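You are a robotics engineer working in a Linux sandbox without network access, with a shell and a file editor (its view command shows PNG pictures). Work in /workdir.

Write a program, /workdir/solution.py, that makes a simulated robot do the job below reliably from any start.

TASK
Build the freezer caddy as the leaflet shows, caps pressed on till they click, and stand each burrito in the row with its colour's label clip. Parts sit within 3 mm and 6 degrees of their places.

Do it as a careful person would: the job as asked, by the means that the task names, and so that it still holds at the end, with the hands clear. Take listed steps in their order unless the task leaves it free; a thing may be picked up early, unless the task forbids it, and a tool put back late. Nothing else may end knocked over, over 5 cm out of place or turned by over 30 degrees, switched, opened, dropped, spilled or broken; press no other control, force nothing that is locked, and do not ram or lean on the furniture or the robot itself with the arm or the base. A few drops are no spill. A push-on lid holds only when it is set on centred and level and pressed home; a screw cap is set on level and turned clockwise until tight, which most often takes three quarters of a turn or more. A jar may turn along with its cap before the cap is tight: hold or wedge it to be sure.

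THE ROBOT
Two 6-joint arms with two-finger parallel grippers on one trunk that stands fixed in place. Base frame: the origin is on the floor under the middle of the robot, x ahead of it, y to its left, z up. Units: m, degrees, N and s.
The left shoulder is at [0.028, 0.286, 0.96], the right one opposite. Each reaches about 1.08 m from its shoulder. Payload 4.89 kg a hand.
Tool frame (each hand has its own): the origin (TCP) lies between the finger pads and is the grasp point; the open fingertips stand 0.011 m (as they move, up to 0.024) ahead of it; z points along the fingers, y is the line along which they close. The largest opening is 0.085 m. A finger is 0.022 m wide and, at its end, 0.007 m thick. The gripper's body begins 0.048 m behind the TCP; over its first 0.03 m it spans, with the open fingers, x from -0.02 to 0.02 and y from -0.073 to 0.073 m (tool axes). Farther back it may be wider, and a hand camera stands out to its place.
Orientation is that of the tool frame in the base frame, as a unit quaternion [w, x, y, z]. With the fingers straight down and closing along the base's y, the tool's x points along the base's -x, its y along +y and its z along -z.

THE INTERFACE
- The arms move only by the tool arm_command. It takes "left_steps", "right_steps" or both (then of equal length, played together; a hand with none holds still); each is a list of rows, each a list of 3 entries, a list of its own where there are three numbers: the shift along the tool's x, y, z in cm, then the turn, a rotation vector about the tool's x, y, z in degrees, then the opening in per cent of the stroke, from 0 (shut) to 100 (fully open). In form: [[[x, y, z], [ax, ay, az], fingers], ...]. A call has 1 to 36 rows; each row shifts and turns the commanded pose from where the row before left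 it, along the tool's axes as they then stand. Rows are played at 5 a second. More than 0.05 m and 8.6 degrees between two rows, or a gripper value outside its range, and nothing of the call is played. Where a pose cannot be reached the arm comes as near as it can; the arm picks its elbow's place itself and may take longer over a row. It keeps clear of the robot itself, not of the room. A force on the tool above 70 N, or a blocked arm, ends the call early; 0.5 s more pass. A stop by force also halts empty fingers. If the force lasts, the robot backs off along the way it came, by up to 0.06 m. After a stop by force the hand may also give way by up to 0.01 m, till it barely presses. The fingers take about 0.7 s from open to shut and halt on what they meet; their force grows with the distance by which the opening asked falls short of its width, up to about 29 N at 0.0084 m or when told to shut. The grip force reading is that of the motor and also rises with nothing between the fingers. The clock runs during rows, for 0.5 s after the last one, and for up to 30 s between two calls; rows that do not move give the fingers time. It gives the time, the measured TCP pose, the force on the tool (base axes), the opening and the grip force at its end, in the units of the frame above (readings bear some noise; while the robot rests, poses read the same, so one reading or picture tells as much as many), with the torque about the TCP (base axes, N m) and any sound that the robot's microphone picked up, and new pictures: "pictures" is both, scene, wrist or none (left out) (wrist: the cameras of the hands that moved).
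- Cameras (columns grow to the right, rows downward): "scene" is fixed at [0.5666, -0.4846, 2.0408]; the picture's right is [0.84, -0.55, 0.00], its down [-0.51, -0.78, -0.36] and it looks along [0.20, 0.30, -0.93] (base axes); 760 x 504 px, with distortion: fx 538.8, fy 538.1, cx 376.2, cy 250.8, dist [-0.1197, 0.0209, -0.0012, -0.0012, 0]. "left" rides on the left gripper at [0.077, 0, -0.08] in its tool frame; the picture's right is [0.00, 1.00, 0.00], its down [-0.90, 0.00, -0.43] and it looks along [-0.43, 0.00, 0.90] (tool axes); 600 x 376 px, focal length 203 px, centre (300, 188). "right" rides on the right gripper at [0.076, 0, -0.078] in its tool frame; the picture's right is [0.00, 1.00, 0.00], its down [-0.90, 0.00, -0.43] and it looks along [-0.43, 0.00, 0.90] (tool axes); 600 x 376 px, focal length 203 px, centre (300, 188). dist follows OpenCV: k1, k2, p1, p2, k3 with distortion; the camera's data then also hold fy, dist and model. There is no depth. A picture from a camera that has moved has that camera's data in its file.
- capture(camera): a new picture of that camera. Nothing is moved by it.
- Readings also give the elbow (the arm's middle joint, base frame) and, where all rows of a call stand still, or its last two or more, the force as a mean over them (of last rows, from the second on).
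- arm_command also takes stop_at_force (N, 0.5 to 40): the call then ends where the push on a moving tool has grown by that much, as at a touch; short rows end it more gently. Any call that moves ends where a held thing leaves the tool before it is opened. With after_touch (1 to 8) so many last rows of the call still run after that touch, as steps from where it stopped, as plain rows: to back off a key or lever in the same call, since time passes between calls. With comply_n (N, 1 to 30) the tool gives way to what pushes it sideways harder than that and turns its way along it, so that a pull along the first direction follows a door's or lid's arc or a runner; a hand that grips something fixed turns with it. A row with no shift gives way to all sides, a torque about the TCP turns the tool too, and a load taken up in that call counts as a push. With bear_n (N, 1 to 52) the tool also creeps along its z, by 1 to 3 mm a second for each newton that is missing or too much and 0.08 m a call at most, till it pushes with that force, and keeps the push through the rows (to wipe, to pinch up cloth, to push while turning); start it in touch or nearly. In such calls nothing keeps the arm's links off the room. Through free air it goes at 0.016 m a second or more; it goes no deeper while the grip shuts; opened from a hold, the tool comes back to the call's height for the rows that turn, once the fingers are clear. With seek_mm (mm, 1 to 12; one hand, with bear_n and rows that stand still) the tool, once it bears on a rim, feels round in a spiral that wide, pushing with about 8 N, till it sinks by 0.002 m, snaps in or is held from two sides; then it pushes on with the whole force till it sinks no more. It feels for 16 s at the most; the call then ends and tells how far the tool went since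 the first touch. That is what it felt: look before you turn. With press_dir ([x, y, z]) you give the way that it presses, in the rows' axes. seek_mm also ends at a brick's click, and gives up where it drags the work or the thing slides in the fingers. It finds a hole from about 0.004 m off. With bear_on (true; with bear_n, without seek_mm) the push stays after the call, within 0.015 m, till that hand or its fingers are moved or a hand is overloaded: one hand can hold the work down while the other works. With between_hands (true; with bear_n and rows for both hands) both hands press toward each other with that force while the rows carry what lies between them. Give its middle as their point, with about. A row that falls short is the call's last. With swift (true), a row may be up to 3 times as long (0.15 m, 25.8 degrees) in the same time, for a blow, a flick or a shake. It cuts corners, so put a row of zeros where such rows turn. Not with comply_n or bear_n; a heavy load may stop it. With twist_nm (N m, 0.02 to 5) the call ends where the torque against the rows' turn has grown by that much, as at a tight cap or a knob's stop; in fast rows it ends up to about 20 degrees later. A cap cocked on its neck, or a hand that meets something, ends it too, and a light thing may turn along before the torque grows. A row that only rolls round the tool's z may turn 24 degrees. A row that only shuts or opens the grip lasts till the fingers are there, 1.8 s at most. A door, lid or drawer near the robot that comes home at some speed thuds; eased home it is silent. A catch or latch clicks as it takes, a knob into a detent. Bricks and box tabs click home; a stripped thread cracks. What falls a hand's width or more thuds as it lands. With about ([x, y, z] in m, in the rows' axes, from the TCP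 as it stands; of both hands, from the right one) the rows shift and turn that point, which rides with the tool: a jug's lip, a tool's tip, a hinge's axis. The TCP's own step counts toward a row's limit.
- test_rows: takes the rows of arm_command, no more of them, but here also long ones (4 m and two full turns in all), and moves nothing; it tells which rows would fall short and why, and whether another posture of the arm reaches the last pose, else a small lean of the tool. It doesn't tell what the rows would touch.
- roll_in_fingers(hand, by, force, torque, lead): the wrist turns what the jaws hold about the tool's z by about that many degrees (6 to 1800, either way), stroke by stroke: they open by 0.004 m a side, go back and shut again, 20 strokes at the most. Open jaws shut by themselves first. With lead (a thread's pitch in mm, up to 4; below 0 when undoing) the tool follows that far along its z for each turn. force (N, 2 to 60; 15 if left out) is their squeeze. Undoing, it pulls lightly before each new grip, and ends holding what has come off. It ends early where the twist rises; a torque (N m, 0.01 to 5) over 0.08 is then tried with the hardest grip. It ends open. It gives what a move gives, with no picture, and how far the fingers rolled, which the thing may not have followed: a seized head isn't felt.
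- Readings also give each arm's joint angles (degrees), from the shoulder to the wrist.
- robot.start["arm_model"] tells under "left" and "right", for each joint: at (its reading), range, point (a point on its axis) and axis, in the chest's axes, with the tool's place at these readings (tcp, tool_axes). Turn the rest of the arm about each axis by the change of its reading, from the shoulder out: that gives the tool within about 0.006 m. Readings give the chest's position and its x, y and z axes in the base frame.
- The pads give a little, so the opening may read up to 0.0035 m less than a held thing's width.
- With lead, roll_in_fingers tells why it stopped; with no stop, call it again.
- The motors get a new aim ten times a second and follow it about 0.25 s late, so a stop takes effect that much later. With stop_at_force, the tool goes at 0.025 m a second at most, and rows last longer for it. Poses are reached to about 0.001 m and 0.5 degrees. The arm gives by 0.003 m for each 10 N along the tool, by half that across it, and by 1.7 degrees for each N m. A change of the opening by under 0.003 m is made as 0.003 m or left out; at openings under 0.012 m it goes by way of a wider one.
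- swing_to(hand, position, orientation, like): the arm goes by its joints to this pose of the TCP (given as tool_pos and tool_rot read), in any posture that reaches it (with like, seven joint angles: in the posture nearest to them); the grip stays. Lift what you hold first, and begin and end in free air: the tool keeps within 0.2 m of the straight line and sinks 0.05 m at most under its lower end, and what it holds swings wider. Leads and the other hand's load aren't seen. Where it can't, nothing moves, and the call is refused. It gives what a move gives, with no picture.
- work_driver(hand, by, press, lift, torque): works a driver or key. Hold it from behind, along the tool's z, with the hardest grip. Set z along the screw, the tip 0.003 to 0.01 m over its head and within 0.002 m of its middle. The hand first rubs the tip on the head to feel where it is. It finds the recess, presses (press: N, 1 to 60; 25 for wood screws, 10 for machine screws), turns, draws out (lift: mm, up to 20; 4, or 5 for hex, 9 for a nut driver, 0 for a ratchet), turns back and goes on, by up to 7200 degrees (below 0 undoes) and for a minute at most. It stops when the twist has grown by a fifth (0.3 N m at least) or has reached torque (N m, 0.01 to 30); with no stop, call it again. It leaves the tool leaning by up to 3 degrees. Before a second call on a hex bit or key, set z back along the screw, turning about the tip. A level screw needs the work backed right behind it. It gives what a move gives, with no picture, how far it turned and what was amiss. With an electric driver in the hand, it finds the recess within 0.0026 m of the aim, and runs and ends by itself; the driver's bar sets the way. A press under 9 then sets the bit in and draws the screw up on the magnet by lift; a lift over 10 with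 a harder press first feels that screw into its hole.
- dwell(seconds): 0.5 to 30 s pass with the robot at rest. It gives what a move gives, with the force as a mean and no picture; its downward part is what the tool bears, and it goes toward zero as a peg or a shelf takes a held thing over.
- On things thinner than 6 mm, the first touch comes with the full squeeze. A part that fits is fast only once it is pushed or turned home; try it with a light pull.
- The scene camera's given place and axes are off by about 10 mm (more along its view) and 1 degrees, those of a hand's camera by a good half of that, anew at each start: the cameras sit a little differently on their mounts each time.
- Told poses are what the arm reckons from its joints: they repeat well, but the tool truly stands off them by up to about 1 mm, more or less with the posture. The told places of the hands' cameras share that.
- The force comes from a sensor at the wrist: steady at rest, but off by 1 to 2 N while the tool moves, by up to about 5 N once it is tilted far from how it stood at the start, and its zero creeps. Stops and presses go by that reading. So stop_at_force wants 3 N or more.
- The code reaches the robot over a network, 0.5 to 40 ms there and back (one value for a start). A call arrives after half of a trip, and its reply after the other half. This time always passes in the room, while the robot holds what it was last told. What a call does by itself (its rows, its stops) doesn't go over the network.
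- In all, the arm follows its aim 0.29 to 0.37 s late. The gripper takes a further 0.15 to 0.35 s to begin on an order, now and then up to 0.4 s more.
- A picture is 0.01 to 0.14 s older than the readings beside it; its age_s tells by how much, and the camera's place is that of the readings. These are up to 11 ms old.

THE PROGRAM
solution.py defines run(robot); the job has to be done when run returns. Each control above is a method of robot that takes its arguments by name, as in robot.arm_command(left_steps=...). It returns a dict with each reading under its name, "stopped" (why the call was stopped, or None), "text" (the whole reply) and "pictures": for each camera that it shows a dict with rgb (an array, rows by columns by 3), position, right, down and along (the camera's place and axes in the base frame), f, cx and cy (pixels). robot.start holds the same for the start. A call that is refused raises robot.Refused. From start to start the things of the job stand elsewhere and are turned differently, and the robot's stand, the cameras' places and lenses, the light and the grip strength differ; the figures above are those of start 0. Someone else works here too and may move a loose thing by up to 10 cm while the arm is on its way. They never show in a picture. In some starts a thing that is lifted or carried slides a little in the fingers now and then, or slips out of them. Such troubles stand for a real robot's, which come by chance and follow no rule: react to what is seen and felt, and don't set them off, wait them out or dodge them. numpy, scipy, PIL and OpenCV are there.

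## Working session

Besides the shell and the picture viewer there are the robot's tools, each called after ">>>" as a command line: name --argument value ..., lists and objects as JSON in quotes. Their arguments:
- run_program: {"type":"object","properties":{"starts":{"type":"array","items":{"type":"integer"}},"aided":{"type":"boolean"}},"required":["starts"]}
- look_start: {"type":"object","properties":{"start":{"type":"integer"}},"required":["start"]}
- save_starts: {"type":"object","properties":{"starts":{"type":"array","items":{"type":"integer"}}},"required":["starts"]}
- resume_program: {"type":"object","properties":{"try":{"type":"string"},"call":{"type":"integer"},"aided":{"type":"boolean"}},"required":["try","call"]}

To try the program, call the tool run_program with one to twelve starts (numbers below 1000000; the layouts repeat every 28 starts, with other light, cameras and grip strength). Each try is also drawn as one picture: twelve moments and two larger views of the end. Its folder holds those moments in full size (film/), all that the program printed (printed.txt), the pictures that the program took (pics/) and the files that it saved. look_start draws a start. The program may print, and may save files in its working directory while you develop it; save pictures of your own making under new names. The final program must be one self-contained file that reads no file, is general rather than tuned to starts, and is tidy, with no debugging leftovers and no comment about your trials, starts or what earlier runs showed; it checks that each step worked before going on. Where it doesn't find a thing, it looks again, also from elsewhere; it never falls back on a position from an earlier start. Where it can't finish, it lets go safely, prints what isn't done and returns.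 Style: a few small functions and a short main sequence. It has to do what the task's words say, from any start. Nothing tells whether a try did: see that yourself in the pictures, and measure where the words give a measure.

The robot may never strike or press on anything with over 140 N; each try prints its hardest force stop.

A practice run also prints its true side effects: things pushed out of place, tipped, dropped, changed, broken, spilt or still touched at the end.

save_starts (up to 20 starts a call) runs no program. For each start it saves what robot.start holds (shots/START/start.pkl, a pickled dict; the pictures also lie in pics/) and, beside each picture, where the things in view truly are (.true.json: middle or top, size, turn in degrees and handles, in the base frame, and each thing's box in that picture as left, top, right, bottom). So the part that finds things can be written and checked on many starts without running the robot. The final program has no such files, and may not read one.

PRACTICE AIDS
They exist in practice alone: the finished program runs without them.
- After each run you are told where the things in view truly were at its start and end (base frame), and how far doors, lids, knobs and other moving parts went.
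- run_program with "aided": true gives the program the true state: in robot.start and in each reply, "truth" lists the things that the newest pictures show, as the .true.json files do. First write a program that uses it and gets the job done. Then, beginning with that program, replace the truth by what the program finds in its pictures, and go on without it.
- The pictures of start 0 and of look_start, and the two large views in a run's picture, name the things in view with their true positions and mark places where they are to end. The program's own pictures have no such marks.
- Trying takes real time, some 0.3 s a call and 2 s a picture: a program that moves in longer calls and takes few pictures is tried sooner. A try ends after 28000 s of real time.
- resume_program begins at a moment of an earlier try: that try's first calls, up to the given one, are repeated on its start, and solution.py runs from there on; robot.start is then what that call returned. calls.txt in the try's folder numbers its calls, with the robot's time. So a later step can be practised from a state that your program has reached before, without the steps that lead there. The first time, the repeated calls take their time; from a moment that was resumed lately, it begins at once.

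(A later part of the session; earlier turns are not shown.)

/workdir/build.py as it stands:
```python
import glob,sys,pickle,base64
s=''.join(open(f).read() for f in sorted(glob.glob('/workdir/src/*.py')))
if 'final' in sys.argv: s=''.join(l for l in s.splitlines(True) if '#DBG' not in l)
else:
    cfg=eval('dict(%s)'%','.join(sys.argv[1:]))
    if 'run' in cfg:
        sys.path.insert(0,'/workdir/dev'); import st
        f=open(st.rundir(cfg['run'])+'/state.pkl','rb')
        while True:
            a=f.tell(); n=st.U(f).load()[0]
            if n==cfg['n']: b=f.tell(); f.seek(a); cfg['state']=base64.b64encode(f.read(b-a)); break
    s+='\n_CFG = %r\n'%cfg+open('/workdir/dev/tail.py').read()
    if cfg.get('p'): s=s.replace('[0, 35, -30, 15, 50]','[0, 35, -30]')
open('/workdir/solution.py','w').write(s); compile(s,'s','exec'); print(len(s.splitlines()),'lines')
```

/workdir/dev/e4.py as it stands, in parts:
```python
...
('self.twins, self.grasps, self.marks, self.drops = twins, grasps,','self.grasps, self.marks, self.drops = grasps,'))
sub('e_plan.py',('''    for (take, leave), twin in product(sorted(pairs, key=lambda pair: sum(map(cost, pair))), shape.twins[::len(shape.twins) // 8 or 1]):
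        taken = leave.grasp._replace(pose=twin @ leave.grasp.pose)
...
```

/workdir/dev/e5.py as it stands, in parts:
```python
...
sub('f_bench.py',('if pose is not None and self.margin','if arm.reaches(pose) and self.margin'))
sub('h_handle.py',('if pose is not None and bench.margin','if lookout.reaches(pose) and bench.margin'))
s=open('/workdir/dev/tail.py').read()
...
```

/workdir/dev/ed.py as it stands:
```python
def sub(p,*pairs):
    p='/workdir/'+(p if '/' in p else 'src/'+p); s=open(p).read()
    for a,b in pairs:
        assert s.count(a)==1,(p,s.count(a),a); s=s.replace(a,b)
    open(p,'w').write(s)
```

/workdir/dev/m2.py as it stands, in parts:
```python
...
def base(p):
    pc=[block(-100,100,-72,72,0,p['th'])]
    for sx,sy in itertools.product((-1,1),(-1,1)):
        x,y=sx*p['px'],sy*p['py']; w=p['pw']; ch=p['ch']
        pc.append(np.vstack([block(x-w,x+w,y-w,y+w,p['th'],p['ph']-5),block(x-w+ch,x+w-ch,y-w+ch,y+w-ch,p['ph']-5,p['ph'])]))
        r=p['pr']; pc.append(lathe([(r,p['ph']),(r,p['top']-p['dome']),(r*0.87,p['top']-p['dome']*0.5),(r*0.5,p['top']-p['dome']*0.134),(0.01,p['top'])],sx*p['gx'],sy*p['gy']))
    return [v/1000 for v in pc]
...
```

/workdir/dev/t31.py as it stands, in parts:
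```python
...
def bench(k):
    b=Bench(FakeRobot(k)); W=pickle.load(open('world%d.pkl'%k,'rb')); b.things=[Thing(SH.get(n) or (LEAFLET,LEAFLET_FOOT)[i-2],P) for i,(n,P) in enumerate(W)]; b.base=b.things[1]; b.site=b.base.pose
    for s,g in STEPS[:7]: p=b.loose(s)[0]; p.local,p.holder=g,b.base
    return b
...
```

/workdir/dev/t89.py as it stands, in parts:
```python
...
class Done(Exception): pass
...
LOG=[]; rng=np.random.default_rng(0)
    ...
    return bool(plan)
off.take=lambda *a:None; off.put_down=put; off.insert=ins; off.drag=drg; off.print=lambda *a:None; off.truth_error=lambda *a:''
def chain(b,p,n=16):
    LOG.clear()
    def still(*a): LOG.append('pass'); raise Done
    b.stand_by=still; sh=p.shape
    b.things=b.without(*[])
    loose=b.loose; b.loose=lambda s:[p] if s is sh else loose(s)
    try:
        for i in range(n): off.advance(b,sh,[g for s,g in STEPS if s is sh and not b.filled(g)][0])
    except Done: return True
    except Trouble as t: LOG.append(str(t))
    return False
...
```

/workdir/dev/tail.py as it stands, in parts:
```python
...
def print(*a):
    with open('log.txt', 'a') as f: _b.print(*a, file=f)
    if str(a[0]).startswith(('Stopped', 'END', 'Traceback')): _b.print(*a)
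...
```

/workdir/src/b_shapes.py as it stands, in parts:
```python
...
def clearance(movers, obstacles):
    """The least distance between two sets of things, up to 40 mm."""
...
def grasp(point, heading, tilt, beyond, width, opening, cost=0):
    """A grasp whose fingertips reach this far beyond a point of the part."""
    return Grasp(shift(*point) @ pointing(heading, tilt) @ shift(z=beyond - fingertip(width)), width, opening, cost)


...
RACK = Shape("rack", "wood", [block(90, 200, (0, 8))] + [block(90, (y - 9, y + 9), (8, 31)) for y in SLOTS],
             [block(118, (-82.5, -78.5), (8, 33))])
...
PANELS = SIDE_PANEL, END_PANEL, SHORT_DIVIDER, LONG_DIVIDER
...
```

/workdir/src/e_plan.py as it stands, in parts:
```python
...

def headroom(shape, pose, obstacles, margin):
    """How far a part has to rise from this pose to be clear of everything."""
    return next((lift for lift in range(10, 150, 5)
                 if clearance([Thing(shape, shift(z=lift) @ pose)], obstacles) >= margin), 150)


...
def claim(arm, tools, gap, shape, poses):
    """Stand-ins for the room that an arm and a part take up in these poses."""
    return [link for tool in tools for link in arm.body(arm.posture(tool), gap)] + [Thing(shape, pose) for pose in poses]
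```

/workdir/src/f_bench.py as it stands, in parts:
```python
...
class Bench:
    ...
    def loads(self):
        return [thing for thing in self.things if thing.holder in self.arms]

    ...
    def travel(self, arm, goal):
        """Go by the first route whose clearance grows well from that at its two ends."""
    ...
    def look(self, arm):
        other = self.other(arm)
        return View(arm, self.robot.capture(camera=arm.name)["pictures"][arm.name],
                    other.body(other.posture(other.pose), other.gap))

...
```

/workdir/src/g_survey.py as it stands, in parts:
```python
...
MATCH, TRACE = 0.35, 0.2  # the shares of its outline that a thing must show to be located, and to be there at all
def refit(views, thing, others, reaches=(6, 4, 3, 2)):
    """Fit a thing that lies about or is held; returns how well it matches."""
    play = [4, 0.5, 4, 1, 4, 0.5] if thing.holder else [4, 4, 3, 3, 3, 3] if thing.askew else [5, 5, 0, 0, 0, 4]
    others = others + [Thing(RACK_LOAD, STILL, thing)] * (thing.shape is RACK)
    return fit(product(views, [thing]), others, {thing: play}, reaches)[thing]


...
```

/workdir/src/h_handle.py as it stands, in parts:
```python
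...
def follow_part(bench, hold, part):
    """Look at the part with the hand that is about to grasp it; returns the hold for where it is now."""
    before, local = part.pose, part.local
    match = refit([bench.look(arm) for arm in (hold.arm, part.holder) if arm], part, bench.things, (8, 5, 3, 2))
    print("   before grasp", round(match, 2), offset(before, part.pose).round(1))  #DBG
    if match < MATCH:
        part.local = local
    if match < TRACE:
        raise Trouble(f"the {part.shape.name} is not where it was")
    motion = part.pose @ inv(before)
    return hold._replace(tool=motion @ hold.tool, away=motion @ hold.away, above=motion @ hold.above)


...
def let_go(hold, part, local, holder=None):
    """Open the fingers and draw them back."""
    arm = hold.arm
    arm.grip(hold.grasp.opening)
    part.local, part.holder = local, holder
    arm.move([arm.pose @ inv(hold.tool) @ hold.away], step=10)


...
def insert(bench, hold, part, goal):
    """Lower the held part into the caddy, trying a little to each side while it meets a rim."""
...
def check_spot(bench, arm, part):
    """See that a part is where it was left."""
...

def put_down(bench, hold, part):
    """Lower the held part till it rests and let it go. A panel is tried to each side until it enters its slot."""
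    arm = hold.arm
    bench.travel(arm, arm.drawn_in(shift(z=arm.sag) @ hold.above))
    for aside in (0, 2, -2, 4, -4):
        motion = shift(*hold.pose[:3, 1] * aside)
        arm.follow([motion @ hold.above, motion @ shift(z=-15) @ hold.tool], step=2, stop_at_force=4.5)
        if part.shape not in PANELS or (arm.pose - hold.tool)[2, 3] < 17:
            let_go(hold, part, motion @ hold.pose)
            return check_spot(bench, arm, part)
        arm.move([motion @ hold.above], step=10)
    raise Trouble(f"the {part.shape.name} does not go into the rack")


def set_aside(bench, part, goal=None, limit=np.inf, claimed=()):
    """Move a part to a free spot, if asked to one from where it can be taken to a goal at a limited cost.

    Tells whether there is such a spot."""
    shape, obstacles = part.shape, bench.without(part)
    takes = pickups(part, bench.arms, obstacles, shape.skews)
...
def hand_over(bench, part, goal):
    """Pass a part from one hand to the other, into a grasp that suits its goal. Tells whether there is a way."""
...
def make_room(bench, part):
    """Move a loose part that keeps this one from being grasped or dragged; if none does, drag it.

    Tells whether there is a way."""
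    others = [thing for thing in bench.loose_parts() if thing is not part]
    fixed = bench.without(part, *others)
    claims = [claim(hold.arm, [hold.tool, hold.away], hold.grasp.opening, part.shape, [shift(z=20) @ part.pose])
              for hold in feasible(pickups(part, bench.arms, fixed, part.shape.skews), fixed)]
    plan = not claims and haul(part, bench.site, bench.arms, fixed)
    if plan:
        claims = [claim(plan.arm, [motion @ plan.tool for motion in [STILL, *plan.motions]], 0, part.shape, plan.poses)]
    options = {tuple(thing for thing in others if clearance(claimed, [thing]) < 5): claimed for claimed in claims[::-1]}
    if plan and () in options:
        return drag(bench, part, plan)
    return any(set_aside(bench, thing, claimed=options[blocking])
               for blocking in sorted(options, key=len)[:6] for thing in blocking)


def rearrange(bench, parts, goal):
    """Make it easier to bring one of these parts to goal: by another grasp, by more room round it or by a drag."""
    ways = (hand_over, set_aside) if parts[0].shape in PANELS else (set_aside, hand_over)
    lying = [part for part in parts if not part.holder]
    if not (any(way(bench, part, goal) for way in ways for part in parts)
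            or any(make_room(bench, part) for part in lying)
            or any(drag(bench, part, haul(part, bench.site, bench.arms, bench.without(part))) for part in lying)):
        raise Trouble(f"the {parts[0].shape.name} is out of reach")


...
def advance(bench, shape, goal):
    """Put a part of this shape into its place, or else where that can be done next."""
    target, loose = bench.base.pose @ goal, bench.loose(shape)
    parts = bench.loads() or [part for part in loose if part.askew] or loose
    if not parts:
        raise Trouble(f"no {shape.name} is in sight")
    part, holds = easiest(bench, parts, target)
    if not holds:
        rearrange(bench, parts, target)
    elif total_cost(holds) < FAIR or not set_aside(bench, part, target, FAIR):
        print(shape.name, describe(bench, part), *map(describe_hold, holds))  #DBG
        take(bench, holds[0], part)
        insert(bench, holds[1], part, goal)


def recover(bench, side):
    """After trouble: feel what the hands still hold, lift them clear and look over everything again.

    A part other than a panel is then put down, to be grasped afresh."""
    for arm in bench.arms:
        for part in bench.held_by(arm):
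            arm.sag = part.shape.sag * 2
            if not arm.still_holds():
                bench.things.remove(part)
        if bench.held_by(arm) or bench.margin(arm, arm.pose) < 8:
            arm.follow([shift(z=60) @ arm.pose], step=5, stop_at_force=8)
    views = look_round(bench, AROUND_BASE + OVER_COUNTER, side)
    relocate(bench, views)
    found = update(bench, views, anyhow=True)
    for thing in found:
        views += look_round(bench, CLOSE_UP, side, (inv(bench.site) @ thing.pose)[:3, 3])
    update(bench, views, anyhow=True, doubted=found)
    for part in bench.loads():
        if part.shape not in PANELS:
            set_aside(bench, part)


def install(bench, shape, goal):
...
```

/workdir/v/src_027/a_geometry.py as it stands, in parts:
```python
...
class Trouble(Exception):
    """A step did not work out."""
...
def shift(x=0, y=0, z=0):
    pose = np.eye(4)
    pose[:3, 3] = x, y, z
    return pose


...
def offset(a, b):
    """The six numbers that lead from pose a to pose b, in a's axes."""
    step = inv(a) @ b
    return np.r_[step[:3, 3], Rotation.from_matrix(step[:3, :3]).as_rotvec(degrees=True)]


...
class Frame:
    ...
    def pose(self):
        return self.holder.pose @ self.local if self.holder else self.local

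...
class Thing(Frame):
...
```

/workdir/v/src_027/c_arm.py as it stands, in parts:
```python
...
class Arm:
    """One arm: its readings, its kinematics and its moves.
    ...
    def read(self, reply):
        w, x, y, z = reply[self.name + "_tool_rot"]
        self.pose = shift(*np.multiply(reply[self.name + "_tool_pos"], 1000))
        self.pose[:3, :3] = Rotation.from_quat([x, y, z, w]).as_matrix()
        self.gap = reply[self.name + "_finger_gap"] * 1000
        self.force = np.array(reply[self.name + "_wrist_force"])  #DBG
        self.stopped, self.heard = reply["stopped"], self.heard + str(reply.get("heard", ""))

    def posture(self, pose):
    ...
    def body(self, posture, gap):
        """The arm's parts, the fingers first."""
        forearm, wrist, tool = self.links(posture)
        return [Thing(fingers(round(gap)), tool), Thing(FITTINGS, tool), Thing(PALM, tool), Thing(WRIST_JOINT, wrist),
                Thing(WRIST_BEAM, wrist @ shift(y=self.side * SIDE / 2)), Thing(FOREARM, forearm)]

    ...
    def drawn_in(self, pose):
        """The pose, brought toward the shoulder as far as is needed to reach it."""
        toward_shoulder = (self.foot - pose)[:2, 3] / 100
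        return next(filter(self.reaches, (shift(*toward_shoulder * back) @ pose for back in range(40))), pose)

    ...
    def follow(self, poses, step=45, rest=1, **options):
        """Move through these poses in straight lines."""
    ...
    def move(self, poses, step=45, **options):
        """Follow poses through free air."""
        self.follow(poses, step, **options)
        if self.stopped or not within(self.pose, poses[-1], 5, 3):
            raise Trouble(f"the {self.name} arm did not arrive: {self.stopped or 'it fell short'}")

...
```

View /workdir/v/a.png

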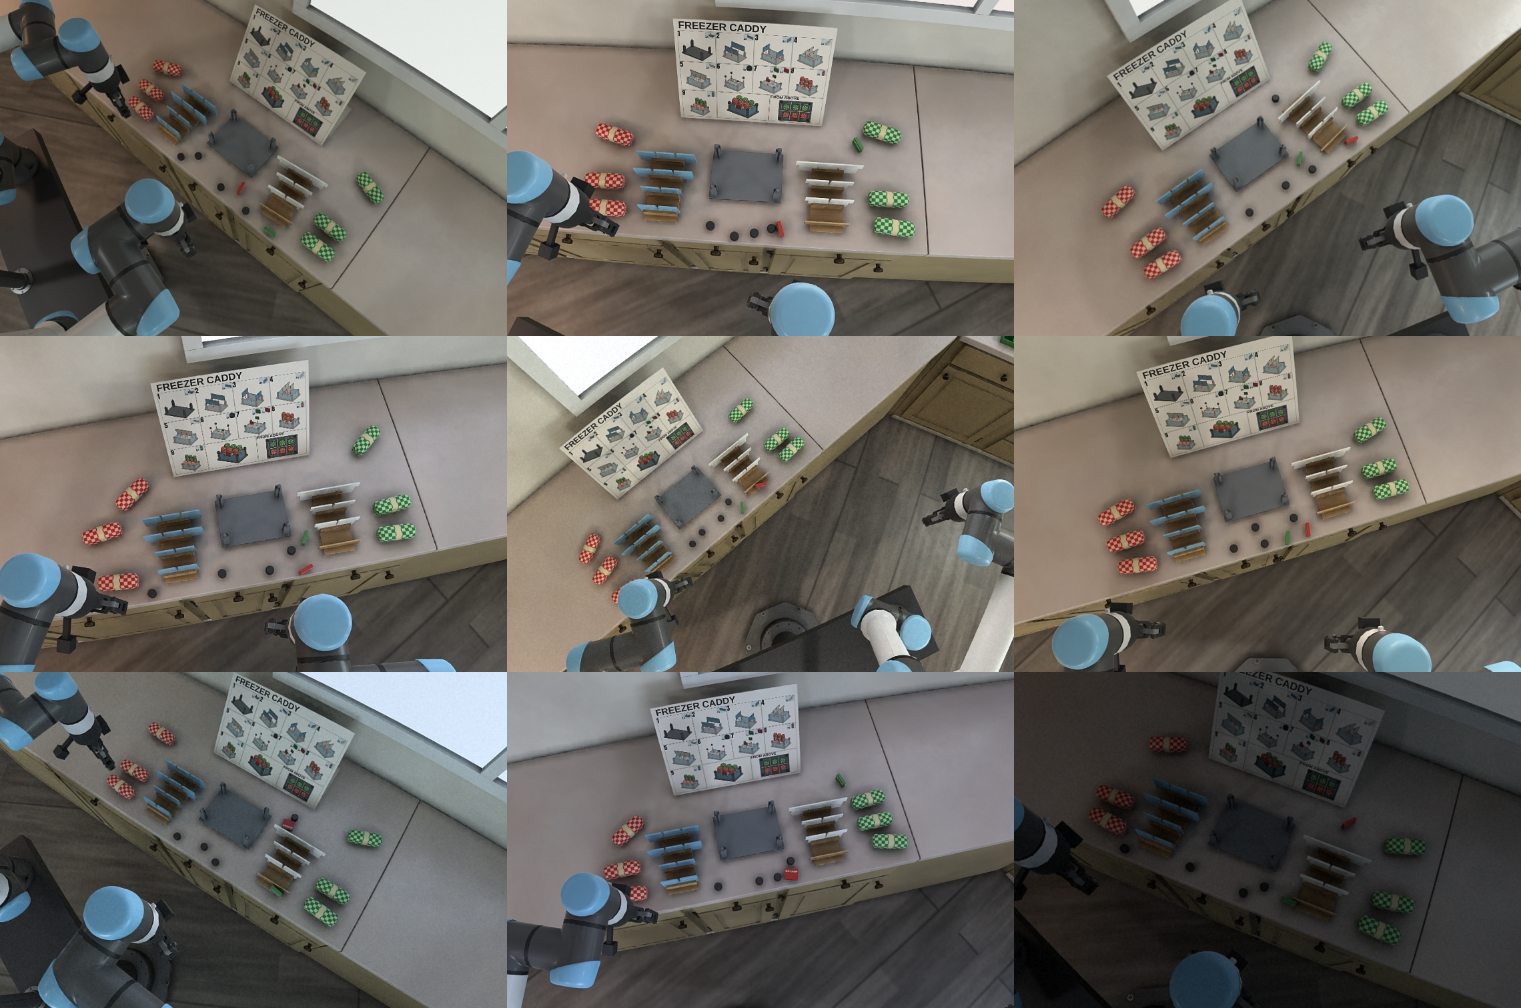

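```bash
cd /workdir && export OMP_NUM_THREADS=1 && python - <<'E'
import sys; sys.path.insert(0,'dev')
from ed import sub
sub('h_handle.py',
('''    motion = part.pose @ inv(before)
    return hold._replace(tool=motion @ hold.tool, away=motion @ hold.away, above=motion @ hold.above)
''','''    return carried(hold, part.pose @ inv(before))
'''),
('''def put_down(bench, hold, part):
    """Lower the held part till it rests and let it go. A panel is tried to each side until it enters its slot."""
    arm = hold.arm
    bench.travel(arm, arm.drawn_in(shift(z=arm.sag) @ hold.above))
    for aside in (0, 2, -2, 4, -4):
        motion = shift(*hold.pose[:3, 1] * aside)
        arm.follow([motion @ hold.above, motion @ shift(z=-15) @ hold.tool], step=2, stop_at_force=4.5)
        if part.shape not in PANELS or (arm.pose - hold.tool)[2, 3] < 17:
            let_go(hold, part, motion @ hold.pose)
            return check_spot(bench, arm, part)
        arm.move([motion @ hold.above], step=10)
    raise Trouble(f"the {part.shape.name} does not go into the rack")
''','''def put_down(bench, hold, part):
    """Lower the held part till it rests and let it go. At a rack it is tried to each side until it enters its slot."""
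    arm = hold.arm
    bench.travel(arm, arm.drawn_in(shift(z=arm.sag) @ hold.above))
    racks = [rack for rack in bench.loose(RACK) if clearance([Thing(part.shape, hold.pose)], [rack]) < 5]
    for rack in racks:
        before = rack.pose
        if refit([bench.look(arm)], rack, bench.things) < MATCH:
            rack.local = before
        print("   rack", offset(before, rack.pose).round(1))  #DBG
        hold = carried(hold, rack.pose @ inv(before))
    for trial in (carried(hold, shift(*hold.pose[:3, 1] * aside)) for aside in (0, 2, -2, 4, -4)):
        arm.follow([trial.above, shift(z=-15) @ trial.tool], step=2, stop_at_force=4.5)
        if not racks or (arm.pose - trial.tool)[2, 3] < 17:
            let_go(trial, part, trial.pose)
            return check_spot(bench, arm, part)
        arm.move([trial.above], step=10)
    raise Trouble(f"the {part.shape.name} does not go into the rack")
'''),
('''    lying = [part for part in parts if not part.holder]
    if not (any(way(bench, part, goal) for way in ways for part in parts)
''','''    lying, upright = [part for part in parts if not part.holder], bench.site @ shift(0, -80, 150)
    if not (any(way(bench, part, goal) for way in ways for part in parts)
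            or any(hand_over(bench, part, upright) for part in lying)
'''),
('''    target, loose = bench.base.pose @ goal, bench.loose(shape)
''','''    for part in bench.loads():
        if part.shape is not shape and not set_aside(bench, part):
            raise Trouble(f"there is no room to put down the {part.shape.name}")
    target, loose = bench.base.pose @ goal, bench.loose(shape)
'''),
('''    options = {tuple(thing for thing in others if clearance(claimed, [thing]) < 5): claimed for claimed in claims[::-1]}
''','''    options = {tuple(thing for thing in others if clearance(space, [thing]) < 5): space for space in claims[::-1]}
'''))
sub('e_plan.py',
('''def headroom(''','''def carried(hold, motion):
    """The hold for a part that has made this motion."""
    return hold._replace(**{key: motion @ getattr(hold, key) for key in ("pose", "tool", "away", "above")})


def headroom('''),
('''    return [link for tool in tools for link in arm.body(arm.posture(tool), gap)] + [Thing(shape, pose) for pose in poses]
''','''    links = [link for tool in tools for link in arm.body(arm.posture(tool), gap)]
    return links + [Thing(shape, pose) for pose in poses]
'''))
# offline chain: really carry out passes
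s=open('dev/t89.py').read()
s=s.replace('''    def still(*a): LOG.append('pass'); raise Done
    b.stand_by=still; sh=p.shape
''','''    b.stand_by=lambda *a:None; b.travel=lambda a,g:setattr(a,'pose',g); sh=p.shape
''').replace('''off.take=''','''def cin(b,h,p): a=h.arm; a.pose=h.tool; p.local,p.holder,a.grasp=inv(h.grasp.pose),a,h.grasp; LOG.append('pass to '+a.name[0])
off.close_in=cin; Arm.grip=Arm.move=lambda *a,**k:None
off.take=''').replace('''off.advance(b,sh,''','''off.advance(b,sh,''')
open('dev/t89.py','w').write(s)
E
cd v; (timeout 570 python ../dev/t89.py "range(0,69,2)" > o0.txt 2>&1 &) ; timeout 570 python ../dev/t89.py "range(1,69,2)" > o1.txt 2>&1; cat o0.txt o1.txt | sort -n | cut -c1-260
```

```text
0 018_start0 136 short divider (232 -63 38 y7) tilt0 OK 0s direct
1 018_start0 219 short divider (216 -14 38 y7) tilt0 OK 0s direct
2 018_start11 75 side panel (-59 -68 30 y1) tilt3 OK 0s direct
3 018_start11 161 end panel (-219 -117 38 y1) tilt0 OK 0s direct
4 018_start18 138 short divider (121 -125 8 y107) tilt84 OK 2s pass to l direct
5 018_start18 251 short divider (222 -32 38 y-1) tilt0 OK 0s direct
6 018_start19 52 side panel (-178 77 8 y-3) tilt85 OK 10s pass to r pass to l direct
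7 018_start5 243 end panel (-144 -90 30 y178) tilt37 OK 0s direct
8 018_start5 330 end panel (-136 -39 9 y68) tilt82 OK 3s pass to r direct
9 018_start5 468 long divider (62 9 74 y157) tilt90 OK 3s pass to l direct
10 019_start0 159 short divider (233 -61 38 y7) tilt0 OK 0s direct
11 019_start11 75 side panel (-44 -31 42 y-180) tilt1 OK 0s direct
12 019_start11 157 end panel (-215 -66 38 y0) tilt0 OK 0s direct
13 019_start11 332 short divider (13 1 52 y49) tilt51 OK 2s pass to r direct
14 019_start11 655 short divider (30 -4 49 y66) tilt60 FAIL 5s the short divider is out of reach
15 019_start18 222 end panel (-226 -79 34 y176) tilt89 OK 3s pass to r direct
16 019_start18 407 short divider (123 6 51 y133) tilt32 FAIL 5s the short divider is out of reach
17 019_start19 53 side panel (-153 -9 41 y-180) tilt1 OK 0s direct
18 019_start19 134 side panel (-183 -13 28 y1) tilt49 OK 1s direct
19 019_start19 314 end panel (-135 -75 2 y-94) tilt90 OK 36s move cap(-520 -120 8 y105) drag end panel l2/3(-134 -115 2 y-92) pass to l direct
20 019_start19 437 short divider (191 -55 35 y-175) tilt89 OK 3s pass to l direct
21 019_start5 54 side panel (-29 40 14 y-140) tilt90 OK 2s pass to l direct
22 019_start5 204 end panel (-135 -28 9 y-114) tilt81 OK 2s pass to r direct
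23 019_start5 351 long divider (105 -11 57 y9) tilt52 OK 4s pass to l direct
24 020_start0 183 long divider (212 20 34 y32) tilt89 OK 3s pass to l direct
25 020_start18 74 side panel (-114 -20 25 y-174) tilt82 OK 4s pass to r direct
26 020_start19 92 end panel (-225 -78 38 y0) tilt0 OK 0s direct
27 024_start59 51 side panel (-178 11 37 y-177) tilt26 OK 0s direct
28 024_start59 91 side panel (-177 7 34 y-178) tilt38 OK 5s pass to l direct
29 024_start71 142 short divider (228 -70 38 y1) tilt0 OK 0s direct
30 027_start14 53 side panel (-179 8 34 y-180) tilt38 OK 15s move side panel(-220 -22 38 y0) direct
31 027_start14 230 side panel (-50 -10 15 y-25) tilt90 OK 3s pass to r direct
32 027_start14 332 end panel (-146 2 26 y-152) tilt66 OK 3s pass to r direct
33 027_start14 405 end panel (-216 -73 34 y-171) tilt89 OK 4s pass to r direct
34 027_start19 51 side panel (-86 15 42 y1) tilt1 OK 0s direct
35 027_start19 133 side panel (-120 8 26 y-2) tilt82 OK 5s pass to r direct
36 027_start19 195 side panel (-131 9 27 y-2) tilt81 OK 3s pass to r direct
37 027_start19 294 end panel (-149 -82 32 y-146) tilt66 OK 3s pass to r direct
38 027_start19 407 end panel (-157 -11 25 y-37) tilt69 OK 3s pass to r direct
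39 027_start19 507 short divider (115 25 48 y-168) tilt38 OK 5s pass to r direct
40 027_start19 632 short divider (142 -80 2 y85) tilt90 OK 4s pass to l direct
41 027_start19 728 long divider (-122 -38 62 y-147) tilt50 OK 5s pass to l direct
42 027_start9 53 side panel (-40 33 13 y-152) tilt89 OK 1s pass to l direct
43 027_start9 156 side panel (-170 -7 40 y-0) tilt0 OK 0s direct
44 027_start9 244 end panel (-154 -11 23 y-164) tilt67 OK 1s pass to r direct
45 027_start9 346 end panel (-133 -63 2 y-88) tilt90 OK 4s pass to r direct
46 027_start9 598 short divider (139 -51 2 y77) tilt88 OK 27s move cap(-40 -120 8 y90) move green clip(-520 -80 5 y180) drag short divider r3/4(140 -111 2 y79) pass to l direct
47 027_start9 791 short divider (50 5 81 y66) tilt29 OK 0s direct
48 027_start9 873 long divider (-119 -42 67 y-2) tilt35 OK 1s direct
49 019_start7 228 long divider (129 -32 2 y88) tilt90 OK 21s drag long divider r5/5(130 68 2 y89) pass to l direct
50 022_start36 70 side panel (-225 34 38 y0) tilt0 OK 0s direct
51 022_start36 153 end panel (-202 -116 38 y0) tilt0 OK 0s direct
52 027_start22 55 side panel (-97 27 42 y1) tilt7 OK 0s direct
53 027_start22 141 side panel (-43 -39 43 y-1) tilt11 OK 0s direct
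54 027_start22 228 end panel (-145 -66 2 y95) tilt90 OK 22s drag end panel l6/6(-144 54 2 y96) pass to r direct
55 027_start22 516 short divider (167 -54 29 y177) tilt54 OK 0s direct
56 027_start22 607 short divider (152 -0 35 y-161) tilt17 OK 9s move long divider(225 -71 38 y-0) direct
57 027_start26 51 side panel (-62 12 15 y-0) tilt89 OK 3s pass to l direct
58 027_start26 148 side panel (-127 -12 34 y173) tilt47 OK 0s direct
59 027_start26 234 end panel (-80 -130 2 y108) tilt90 OK 4s pass to l direct
61 027_start26 435 short divider (-36 -175 2 y-13) tilt90 OK 5s pass to r direct
63 027_start26 640 long divider (128 -69 7 y74) tilt81 OK 3s pass to l direct
65 027_start3 136 side panel (-94 1 16 y-176) tilt88 OK 4s pass to r direct
67 027_start3 541 short divider (139 -40 10 y-77) tilt76 FAIL 6s the short divider is out of reach
```

```bash
cd /workdir/v && export OMP_NUM_THREADS=1 && tail -5 o0.txt | cut -c1-250; (timeout 500 python ../dev/t54.py 0 2 4 6 8 10 12 14 16 18 20 22 24 26 > o0.txt 2>&1 &) ; timeout 500 python ../dev/t54.py 1 3 5 7 9 11 13 15 17 19 21 23 25 27 > o1.txt 2>&1; sleep 20; cat o0.txt o1.txt | grep -v ROUTE | cut -c1-150
```

```text
56 027_start22 607 short divider (152 -0 35 y-161) tilt17 OK 9s move long divider(225 -71 38 y-0) direct
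58 027_start26 148 side panel (-127 -12 34 y173) tilt47 OK 0s direct
60 027_start26 324 end panel (-141 -92 21 y145) tilt70 OK 3s pass to l direct
62 027_start26 522 short divider (-109 -128 2 y-12) tilt90 OK 5s pass to r direct
64 027_start3 53 side panel (-77 24 42 y-0) tilt1 OK 0s directgrep: (standard input): binary file matches
```

```bash
cd /workdir/v && sleep 30; pgrep -af "t54|t89"; cat o0.txt o1.txt | tr -d '\000' | grep -av ROUTE | cut -c1-170
```

```text
    MOVE green burrito (422 145 lying) to (400 80 lying) [R c957 t47 r-15 e25 s72 o82] [R c27 t45 r0 e56 s57 o52] [R c37 t60 r-0 e63 s-129 o52] [R c21 t30 r0 e53 s-44 o52
2 91 long divider (225 30 ) [L c46 t35 r0 e26 s131 o21] [L c37 t35 r0 e78 s117 o21]
    MOVE green burrito (395 104 lying) to (400 80 lying) [R c157 t33 r-15 e16 s94 o62] [R c19 t30 r0 e44 s54 o52] [R c38 t60 r-0 e64 s-135 o52] [R c23 t30 r0 e40 s-49 o52
4 65 MOVE green clip (370 84 ) to (520 -80 ) [R c17 t15 r0 e19 s-47 o22] [R c8 t15 r0 e58 s94 o22] [R c31 t60 r0 e61 s-61 o22] [R c60 t60 r0 e20 s-77 o22]
    green clip (520 -80 ) [R c31 t60 r-0 e61 s-61 o22] [R c60 t60 r0 e20 s-77 o22]
    MOVE green clip (491 -42 ) to (80 -120 ) [R c3 t0 r0 e29 s34 o22] [R c1 t0 r0 e75 s-24 o22] [L c10 t30 r0 e70 s20 o22] [L c17 t30 r0 e47 s-56 o22]
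    MOVE green burrito (422 135 lying) to (400 80 lying) [R c460 t47 r15 e20 s-58 o72] [R c27 t45 r0 e56 s58 o52] [R c36 t60 r-0 e62 s-128 o52] [R c21 t30 r0 e53 s-44 o52
8 65 MOVE red clip (186 134 ) to (240 120 ) [R c93 t35 r0 e49 s23 o54] [R c100 t35 r0 e25 s73 o54] [R c11 t30 r0 e42 s-23 o22] [R c19 t30 r0 e55 s91 o22]
66 027_start3 232 end panel (46 -101 2 y0) tilt90 OK 165s move red clip(-520 -120 17 y120) move cap(-40 -120 8 y60) move cap(-120 -120 8 y105) drag end panel r2/2(86 -101
68 027_start3 630 long divider (215 -17 35 y165) tilt89 OK 8s pass to l direct
    MOVE green clip (381 108 ) to (520 -0 ) [R c11 t30 r0 e40 s28 o22] [R c11 t30 r0 e53 s-28 o22] [R c89 t20 r0 e31 s67 o54] [R c89 t20 r0 e46 s-1 o54]
    green clip (520 -0 ) [R c89 t20 r-0 e31 s67 o54] [R c89 t20 r0 e46 s-1 o54]
3 127 MOVE green clip (314 115 ) to (320 80 ) [R c11 t30 r0 e45 s39 o22] [R c13 t30 r0 e34 s79 o22] [R c33 t60 r0 e51 s-96 o22] [R c59 t60 r0 e21 s-77 o22]
    green clip (320 80 ) [R c33 t60 r-0 e51 s-96 o22] [R c59 t60 r0 e21 s-77 o22]
    MOVE green burrito (385 158 lying) to (400 120 lying) [R c450 t33 r-15 e21 s77 o72] [R c19 t30 r0 e43 s50 o52] [R c41 t60 r-0 e63 s-139 o52] [R c21 t30 r0 e43 s-52 o5
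    MOVE green clip (489 -82 ) to (80 -120 ) [R c0 t0 r0 e45 s4 o22] [R c1 t0 r0 e75 s-24 o22] [L c10 t30 r0 e70 s20 o22] [L c17 t30 r0 e47 s-56 o22]
7 55 long divider (225 30 ) [L c46 t35 r0 e26 s131 o21] [L c37 t35 r0 e78 s117 o21]
    MOVE green clip (301 -165 ) to (120 -120 ) [R c4 t0 r0 e79 s83 o22] [R c0 t0 r0 e69 s3 o22] [L c6 t15 r0 e50 s50 o22] [L c12 t15 r0 e37 s-60 o22]
    green burrito (389 134 lying) [R c58 t47 r-15 e30 s132 o52] [R c38 t45 r0 e72 s35 o52]
11 50 long divider (225 30 ) [R c40 t45 r0 e23 s97 o21] [R c49 t45 r0 e32 s-70 o21]
    green burrito (393 184 lying) [R c61 t47 r15 e20 s-34 o52] [R c47 t45 r0 e53 s-107 o52]
```

```bash
cd /workdir && pkill -f t54.py; cp -r src v/src_028 && python build.py && python dev/lint.py
```

```text
1714 lines
unused ['_', 'persistent_id', 'persistent_load']
long fit 33
occupancy ['layer', 'layer']
long outline 28
persistent_id ['s']
persistent_load ['s']
1127 149 print("cal", arm.name, round(match, 2), offset(arm.told_moun
1180 192 print("  found" if best in bench.things else "  NOT found", 
1308 192 print("   inspect @%d" % views[0].n, round(match[bench.base]
1364 159 print("   lowered" if home else "   JAMMED", (x, y), bool(ar
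1443 140 print("MOVE", shape.name, describe(bench, part), "to", descr
1456 135 print("PASS", part.shape.name, describe(bench, part), *map(d
1472 225 print("DRAG", part.shape.name, describe(bench, part), "to", 
1623 137 def __init__(s, robot): s.r, s.n, s.start, s.Refused, s.trut
1629 122 if r.get('stopped') and 'as much as was asked' not in r['sto
1630 179 odd = [l for l in r.get('text', '').split('\n') if l and 'jo
1638 210 cut = min(int(_D['now'][1]), len(rows) - 2) if _D['now'][1] 
1642 181 print('INJECT', _D.pop('now'), 'row', cut, 'of', len(rows), 
1643 132 r = s.note(s.r.arm_command(**{key: [[[0, 0, 0], [0, 0, 0], 0
1651 185 return '@%d t%d (%.0f %.0f %.0f up%s%s yaw %.0f) %s' % (_R.n
1654 252 return '[%s c%.0f t%.0f r%.0f e%.0f s%.0f o%.0f g(%.0f %.0f)
1659 127 return 'TRUE%s tilt %s' % (((np.multiply(o['centre'], 1000) 
1662 139 if isinstance(o, type) and o.__name__ in ('Thing', 'Frame', 
1692 139 elif rng.random() < _CFG.get('p', 0): _D['now'] = (str(rng.c
1700 125 def persistent_load(s, p): return None if p[0] == 'none' els
1711 172 _R = _Rec(robot); _R.n = _CFG.get('n', 0); _R.seed = int(abs
1714 lines 169 functions
```

>>> run_program --starts '[112,113,114,115,116,120]'

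```text
start 112: the program ran to its end; ended at 1753 s after 603 calls; force stops 0; side effects: none; picture: runs/028_start112/film.png
truly, at the start (base frame, m): caddy base middle [0.81, -0.026, 0.951], turned -72.0 degrees; side panel middle [0.723, 0.182, 0.948], turned -72.0 degrees; end panel middle [0.627, 0.152, 0.948], turned -72.0 degrees; short divider middle [0.82, -0.267, 0.948], turned -66.0 degrees; side panel middle [0.77, 0.198, 0.948], turned -72.0 degrees; end panel middle [0.675, 0.167, 0.948], turned -72.0 degrees; short divider middle [0.865, -0.246, 0.948], turned -66.0 degrees; long divider middle [0.911, -0.225, 0.948], turned -66.0 degrees; label clip middle [0.723, -0.158, 0.927], turned 28.0 degrees; frozen burrito middle [0.58, 0.289, 0.931], turned 14.0 degrees; frozen burrito middle [0.646, 0.336, 0.931], turned 19.0 degrees; frozen burrito middle [0.74, 0.394, 0.931], turned 41.0 degrees; label clip middle [0.723, -0.326, 0.927], turned -66.0 degrees; frozen burrito middle [0.82, -0.444, 0.931], turned 19.0 degrees; frozen burrito middle [0.887, -0.416, 0.931], turned -161.0 degrees; frozen burrito middle [1.077, -0.383, 0.931], turned 177.0 degrees
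truly, at the end (base frame, m): caddy base middle [0.813, -0.026, 0.951], turned -73.0 degrees; side panel middle [0.867, -0.009, 0.952], turned -73.0 degrees; end panel middle [0.837, -0.106, 0.952], turned -163.0 degrees; short divider middle [0.804, 0.001, 0.952], turned 17.0 degrees; side panel middle [0.759, -0.042, 0.952], turned -73.0 degrees; end panel middle [0.788, 0.055, 0.952], turned 17.0 degrees; short divider middle [0.821, -0.053, 0.952], turned 17.0 degrees; long divider middle [0.812, -0.026, 0.952], turned 107.0 degrees; label clip middle [0.759, -0.042, 0.983], turned 107.0 degrees; frozen burrito middle [0.788, -0.034, 0.977], turned -28.0 degrees; frozen burrito middle [0.769, 0.019, 0.977], turned -28.0 degrees; frozen burrito middle [0.803, -0.087, 0.977], turned 18.0 degrees; label clip middle [0.867, -0.008, 0.983], turned -73.0 degrees; frozen burrito middle [0.838, -0.015, 0.977], turned 62.0 degrees; frozen burrito middle [0.824, 0.038, 0.977], turned 33.0 degrees; frozen burrito middle [0.858, -0.072, 0.977], turned 47.0 degrees
END calls 603 time 1753.0 cpu 290

start 113: the program ran to its end; ended at 1263 s after 461 calls; force stops 0; side effects: none; picture: runs/028_start113/film.png
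truly, at the start (base frame, m): caddy base middle [0.81, -0.026, 0.951], turned -72.0 degrees; side panel middle [0.723, 0.182, 0.948], turned -72.0 degrees; end panel middle [0.627, 0.152, 0.948], turned -72.0 degrees; short divider middle [0.813, -0.261, 0.948], turned -72.0 degrees; side panel middle [0.77, 0.198, 0.948], turned -72.0 degrees; end panel middle [0.675, 0.167, 0.948], turned -72.0 degrees; short divider middle [0.86, -0.246, 0.948], turned -72.0 degrees; long divider middle [0.908, -0.231, 0.948], turned -72.0 degrees; label clip middle [0.709, -0.204, 0.927], turned 148.0 degrees; frozen burrito middle [0.576, 0.314, 0.931], turned 18.0 degrees; frozen burrito middle [0.646, 0.336, 0.931], turned 19.0 degrees; frozen burrito middle [0.823, 0.411, 0.931], turned 13.0 degrees; label clip middle [1.03, -0.355, 0.927], turned -157.0 degrees; frozen burrito middle [0.815, -0.439, 0.931], turned 13.0 degrees; frozen burrito middle [0.887, -0.416, 0.931], turned -161.0 degrees; frozen burrito middle [0.96, -0.393, 0.931], turned -158.0 degrees
truly, at the end (base frame, m): caddy base middle [0.81, -0.026, 0.951], turned -73.0 degrees; side panel middle [0.864, -0.01, 0.952], turned -73.0 degrees; end panel middle [0.835, -0.107, 0.952], turned -163.0 degrees; short divider middle [0.802, 0.001, 0.952], turned 17.0 degrees; side panel middle [0.756, -0.043, 0.952], turned -73.0 degrees; end panel middle [0.785, 0.055, 0.952], turned 17.0 degrees; short divider middle [0.818, -0.053, 0.952], turned 17.0 degrees; long divider middle [0.809, -0.026, 0.952], turned 107.0 degrees; label clip middle [0.757, -0.043, 0.983], turned -73.0 degrees; frozen burrito middle [0.8, -0.089, 0.977], turned 17.0 degrees; frozen burrito middle [0.786, -0.035, 0.977], turned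 -27.0 degrees; frozen burrito middle [0.766, 0.017, 0.977], turned -28.0 degrees; label clip middle [0.864, -0.01, 0.983], turned 107.0 degrees; frozen burrito middle [0.823, 0.036, 0.977], turned 32.0 degrees; frozen burrito middle [0.837, -0.018, 0.977], turned 62.0 degrees; frozen burrito middle [0.854, -0.071, 0.977], turned 63.0 degrees
END calls 461 time 1262.9 cpu 165

start 114: the program ran to its end; ended at 1454 s after 508 calls; force stops 0; side effects: none; picture: runs/028_start114/film.png
truly, at the start (base frame, m): caddy base middle [0.81, 0.045, 0.951], turned -72.0 degrees; side panel middle [0.723, 0.253, 0.948], turned -72.0 degrees; end panel middle [0.627, 0.222, 0.948], turned -72.0 degrees; short divider middle [0.813, -0.191, 0.948], turned -72.0 degrees; side panel middle [0.77, 0.268, 0.948], turned -72.0 degrees; end panel middle [0.675, 0.238, 0.948], turned -72.0 degrees; short divider middle [0.86, -0.175, 0.948], turned -72.0 degrees; long divider middle [0.908, -0.16, 0.948], turned -72.0 degrees; label clip middle [0.75, -0.308, 0.927], turned -4.0 degrees; frozen burrito middle [0.574, 0.384, 0.931], turned 14.0 degrees; frozen burrito middle [0.646, 0.407, 0.931], turned 19.0 degrees; frozen burrito middle [0.875, 0.395, 0.931], turned 13.0 degrees; label clip middle [0.719, -0.141, 0.927], turned 109.0 degrees; frozen burrito middle [0.825, -0.385, 0.931], turned 13.0 degrees; frozen burrito middle [0.887, -0.345, 0.931], turned -161.0 degrees; frozen burrito middle [1.031, -0.298, 0.931], turned -177.0 degrees
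truly, at the end (base frame, m): caddy base middle [0.811, 0.044, 0.951], turned -72.0 degrees; side panel middle [0.865, 0.062, 0.952], turned -72.0 degrees; end panel middle [0.837, -0.035, 0.952], turned -162.0 degrees; short divider middle [0.803, 0.071, 0.952], turned 18.0 degrees; side panel middle [0.757, 0.027, 0.952], turned -72.0 degrees; end panel middle [0.786, 0.124, 0.952], turned 18.0 degrees; short divider middle [0.82, 0.018, 0.952], turned 18.0 degrees; long divider middle [0.812, 0.044, 0.952], turned -72.0 degrees; label clip middle [0.757, 0.028, 0.983], turned 108.0 degrees; frozen burrito middle [0.801, -0.019, 0.977], turned 17.0 degrees; frozen burrito middle [0.785, 0.036, 0.977], turned -28.0 degrees; frozen burrito middle [0.768, 0.088, 0.977], turned -43.0 degrees; label clip middle [0.865, 0.061, 0.983], turned 108.0 degrees; frozen burrito middle [0.822, 0.107, 0.977], turned 16.0 degrees; frozen burrito middle [0.838, 0.054, 0.977], turned 63.0 degrees; frozen burrito middle [0.855, 0.0, 0.977], turned 62.0 degrees
END calls 508 time 1454.0 cpu 242

start 115: the program ran to its end; ended at 1500 s after 533 calls; force stops 0; side effects: none; picture: runs/028_start115/film.png
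truly, at the start (base frame, m): caddy base middle [0.775, 0.08, 0.951], turned -72.0 degrees; side panel middle [0.687, 0.289, 0.948], turned -72.0 degrees; end panel middle [0.592, 0.258, 0.948], turned -72.0 degrees; short divider middle [0.777, -0.155, 0.948], turned -72.0 degrees; side panel middle [0.735, 0.304, 0.948], turned -72.0 degrees; end panel middle [0.64, 0.273, 0.948], turned -72.0 degrees; short divider middle [0.825, -0.14, 0.948], turned -72.0 degrees; long divider middle [0.872, -0.125, 0.948], turned -72.0 degrees; label clip middle [0.665, -0.061, 0.927], turned -144.0 degrees; frozen burrito middle [0.543, 0.403, 0.931], turned 18.0 degrees; frozen burrito middle [0.61, 0.442, 0.931], turned 19.0 degrees; frozen burrito middle [0.746, 0.484, 0.931], turned 3.0 degrees; label clip middle [0.979, -0.184, 0.927], turned -133.0 degrees; frozen burrito middle [0.781, -0.346, 0.931], turned 11.0 degrees; frozen burrito middle [0.852, -0.31, 0.931], turned -161.0 degrees; frozen burrito middle [1.044, -0.238, 0.931], turned -179.0 degrees
truly, at the end (base frame, m): caddy base middle [0.775, 0.081, 0.951], turned -72.0 degrees; side panel middle [0.828, 0.098, 0.952], turned -72.0 degrees; end panel middle [0.8, 0.001, 0.952], turned -162.0 degrees; short divider middle [0.766, 0.108, 0.952], turned 18.0 degrees; side panel middle [0.721, 0.063, 0.952], turned -72.0 degrees; end panel middle [0.749, 0.161, 0.952], turned 18.0 degrees; short divider middle [0.783, 0.054, 0.952], turned 18.0 degrees; long divider middle [0.775, 0.081, 0.952], turned -72.0 degrees; label clip middle [0.721, 0.063, 0.983], turned -72.0 degrees; frozen burrito middle [0.75, 0.072, 0.977], turned -27.0 degrees; frozen burrito middle [0.732, 0.125, 0.977], turned -27.0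 degrees; frozen burrito middle [0.765, 0.019, 0.977], turned 18.0 degrees; label clip middle [0.828, 0.099, 0.983], turned -72.0 degrees; frozen burrito middle [0.788, 0.143, 0.977], turned 33.0 degrees; frozen burrito middle [0.801, 0.09, 0.977], turned 63.0 degrees; frozen burrito middle [0.819, 0.038, 0.977], turned 62.0 degrees
END calls 533 time 1500.5 cpu 250

start 116: the program ran to its end; ended at 1477 s after 592 calls; force stops 0; side effects: none; picture: runs/028_start116/film.png
truly, at the start (base frame, m): caddy base middle [0.775, 0.08, 0.951], turned -72.0 degrees; side panel middle [0.687, 0.288, 0.948], turned -72.0 degrees; end panel middle [0.592, 0.258, 0.948], turned -72.0 degrees; short divider middle [0.777, -0.155, 0.948], turned -72.0 degrees; side panel middle [0.735, 0.304, 0.948], turned -72.0 degrees; end panel middle [0.64, 0.273, 0.948], turned -72.0 degrees; short divider middle [0.825, -0.14, 0.948], turned -72.0 degrees; long divider middle [0.872, -0.125, 0.948], turned -72.0 degrees; label clip middle [0.687, -0.082, 0.927], turned 80.0 degrees; frozen burrito middle [0.541, 0.402, 0.931], turned -2.0 degrees; frozen burrito middle [0.611, 0.442, 0.931], turned 19.0 degrees; frozen burrito middle [0.805, 0.491, 0.931], turned 50.0 degrees; label clip middle [0.969, -0.246, 0.927], turned -42.0 degrees; frozen burrito middle [0.78, -0.333, 0.931], turned 13.0 degrees; frozen burrito middle [0.852, -0.31, 0.931], turned -161.0 degrees; frozen burrito middle [0.928, -0.287, 0.931], turned -152.0 degrees
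truly, at the end (base frame, m): caddy base middle [0.774, 0.08, 0.951], turned -72.0 degrees; side panel middle [0.828, 0.098, 0.952], turned -72.0 degrees; end panel middle [0.799, 0.0, 0.952], turned -162.0 degrees; short divider middle [0.765, 0.108, 0.952], turned 18.0 degrees; side panel middle [0.721, 0.063, 0.952], turned -72.0 degrees; end panel middle [0.748, 0.161, 0.952], turned 18.0 degrees; short divider middle [0.782, 0.054, 0.952], turned 18.0 degrees; long divider middle [0.774, 0.081, 0.952], turned -72.0 degrees; label clip middle [0.72, 0.063, 0.983], turned 108.0 degrees; frozen burrito middle [0.748, 0.069, 0.977], turned -27.0 degrees; frozen burrito middle [0.763, 0.021, 0.977], turned 18.0 degrees; frozen burrito middle [0.731, 0.125, 0.977], turned -28.0 degrees; label clip middle [0.827, 0.099, 0.983], turned 108.0 degrees; frozen burrito middle [0.783, 0.142, 0.977], turned 18.0 degrees; frozen burrito middle [0.8, 0.089, 0.977], turned 62.0 degrees; frozen burrito middle [0.818, 0.036, 0.977], turned 63.0 degrees
END calls 592 time 1476.9 cpu 196

start 120: the program ran to its end; ended at 1233 s after 467 calls; force stops 0; side effects: none; picture: runs/028_start120/film.png
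truly, at the start (base frame, m): caddy base middle [0.775, 0.08, 0.951], turned -72.0 degrees; side panel middle [0.687, 0.288, 0.948], turned -72.0 degrees; end panel middle [0.592, 0.258, 0.948], turned -72.0 degrees; short divider middle [0.777, -0.155, 0.948], turned -72.0 degrees; side panel middle [0.735, 0.304, 0.948], turned -72.0 degrees; end panel middle [0.64, 0.273, 0.948], turned -72.0 degrees; short divider middle [0.825, -0.14, 0.948], turned -72.0 degrees; long divider middle [0.872, -0.125, 0.948], turned -72.0 degrees; label clip middle [0.96, -0.055, 0.927], turned -53.0 degrees; frozen burrito middle [0.545, 0.408, 0.931], turned 14.0 degrees; frozen burrito middle [0.611, 0.442, 0.931], turned 19.0 degrees; frozen burrito middle [0.77, 0.445, 0.931], turned 49.0 degrees; label clip middle [0.698, -0.196, 0.927], turned 93.0 degrees; frozen burrito middle [0.78, -0.333, 0.931], turned 13.0 degrees; frozen burrito middle [0.852, -0.31, 0.931], turned -161.0 degrees; frozen burrito middle [0.991, -0.245, 0.931], turned -139.0 degrees
truly, at the end (base frame, m): caddy base middle [0.775, 0.08, 0.951], turned -72.0 degrees; side panel middle [0.829, 0.097, 0.952], turned -72.0 degrees; end panel middle [0.801, 0.0, 0.952], turned -162.0 degrees; short divider middle [0.767, 0.106, 0.952], turned 18.0 degrees; side panel middle [0.721, 0.062, 0.952], turned -72.0 degrees; end panel middle [0.749, 0.16, 0.952], turned 18.0 degrees; short divider middle [0.784, 0.053, 0.952], turned 18.0 degrees; long divider middle [0.775, 0.079, 0.952], turned -72.0 degrees; label clip middle [0.721, 0.061, 0.983], turned 108.0 degrees; frozen burrito middle [0.749, 0.071, 0.977], turned -29.0 degrees; frozen burrito middle [0.766, 0.015, 0.977], turned 19.0 degrees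; frozen burrito middle [0.732, 0.125, 0.977], turned -27.0 degrees; label clip middle [0.829, 0.096, 0.983], turned 108.0 degrees; frozen burrito middle [0.788, 0.138, 0.977], turned 33.0 degrees; frozen burrito middle [0.8, 0.088, 0.977], turned 62.0 degrees; frozen burrito middle [0.817, 0.036, 0.977], turned 62.0 degrees
END calls 467 time 1232.7 cpu 164
```

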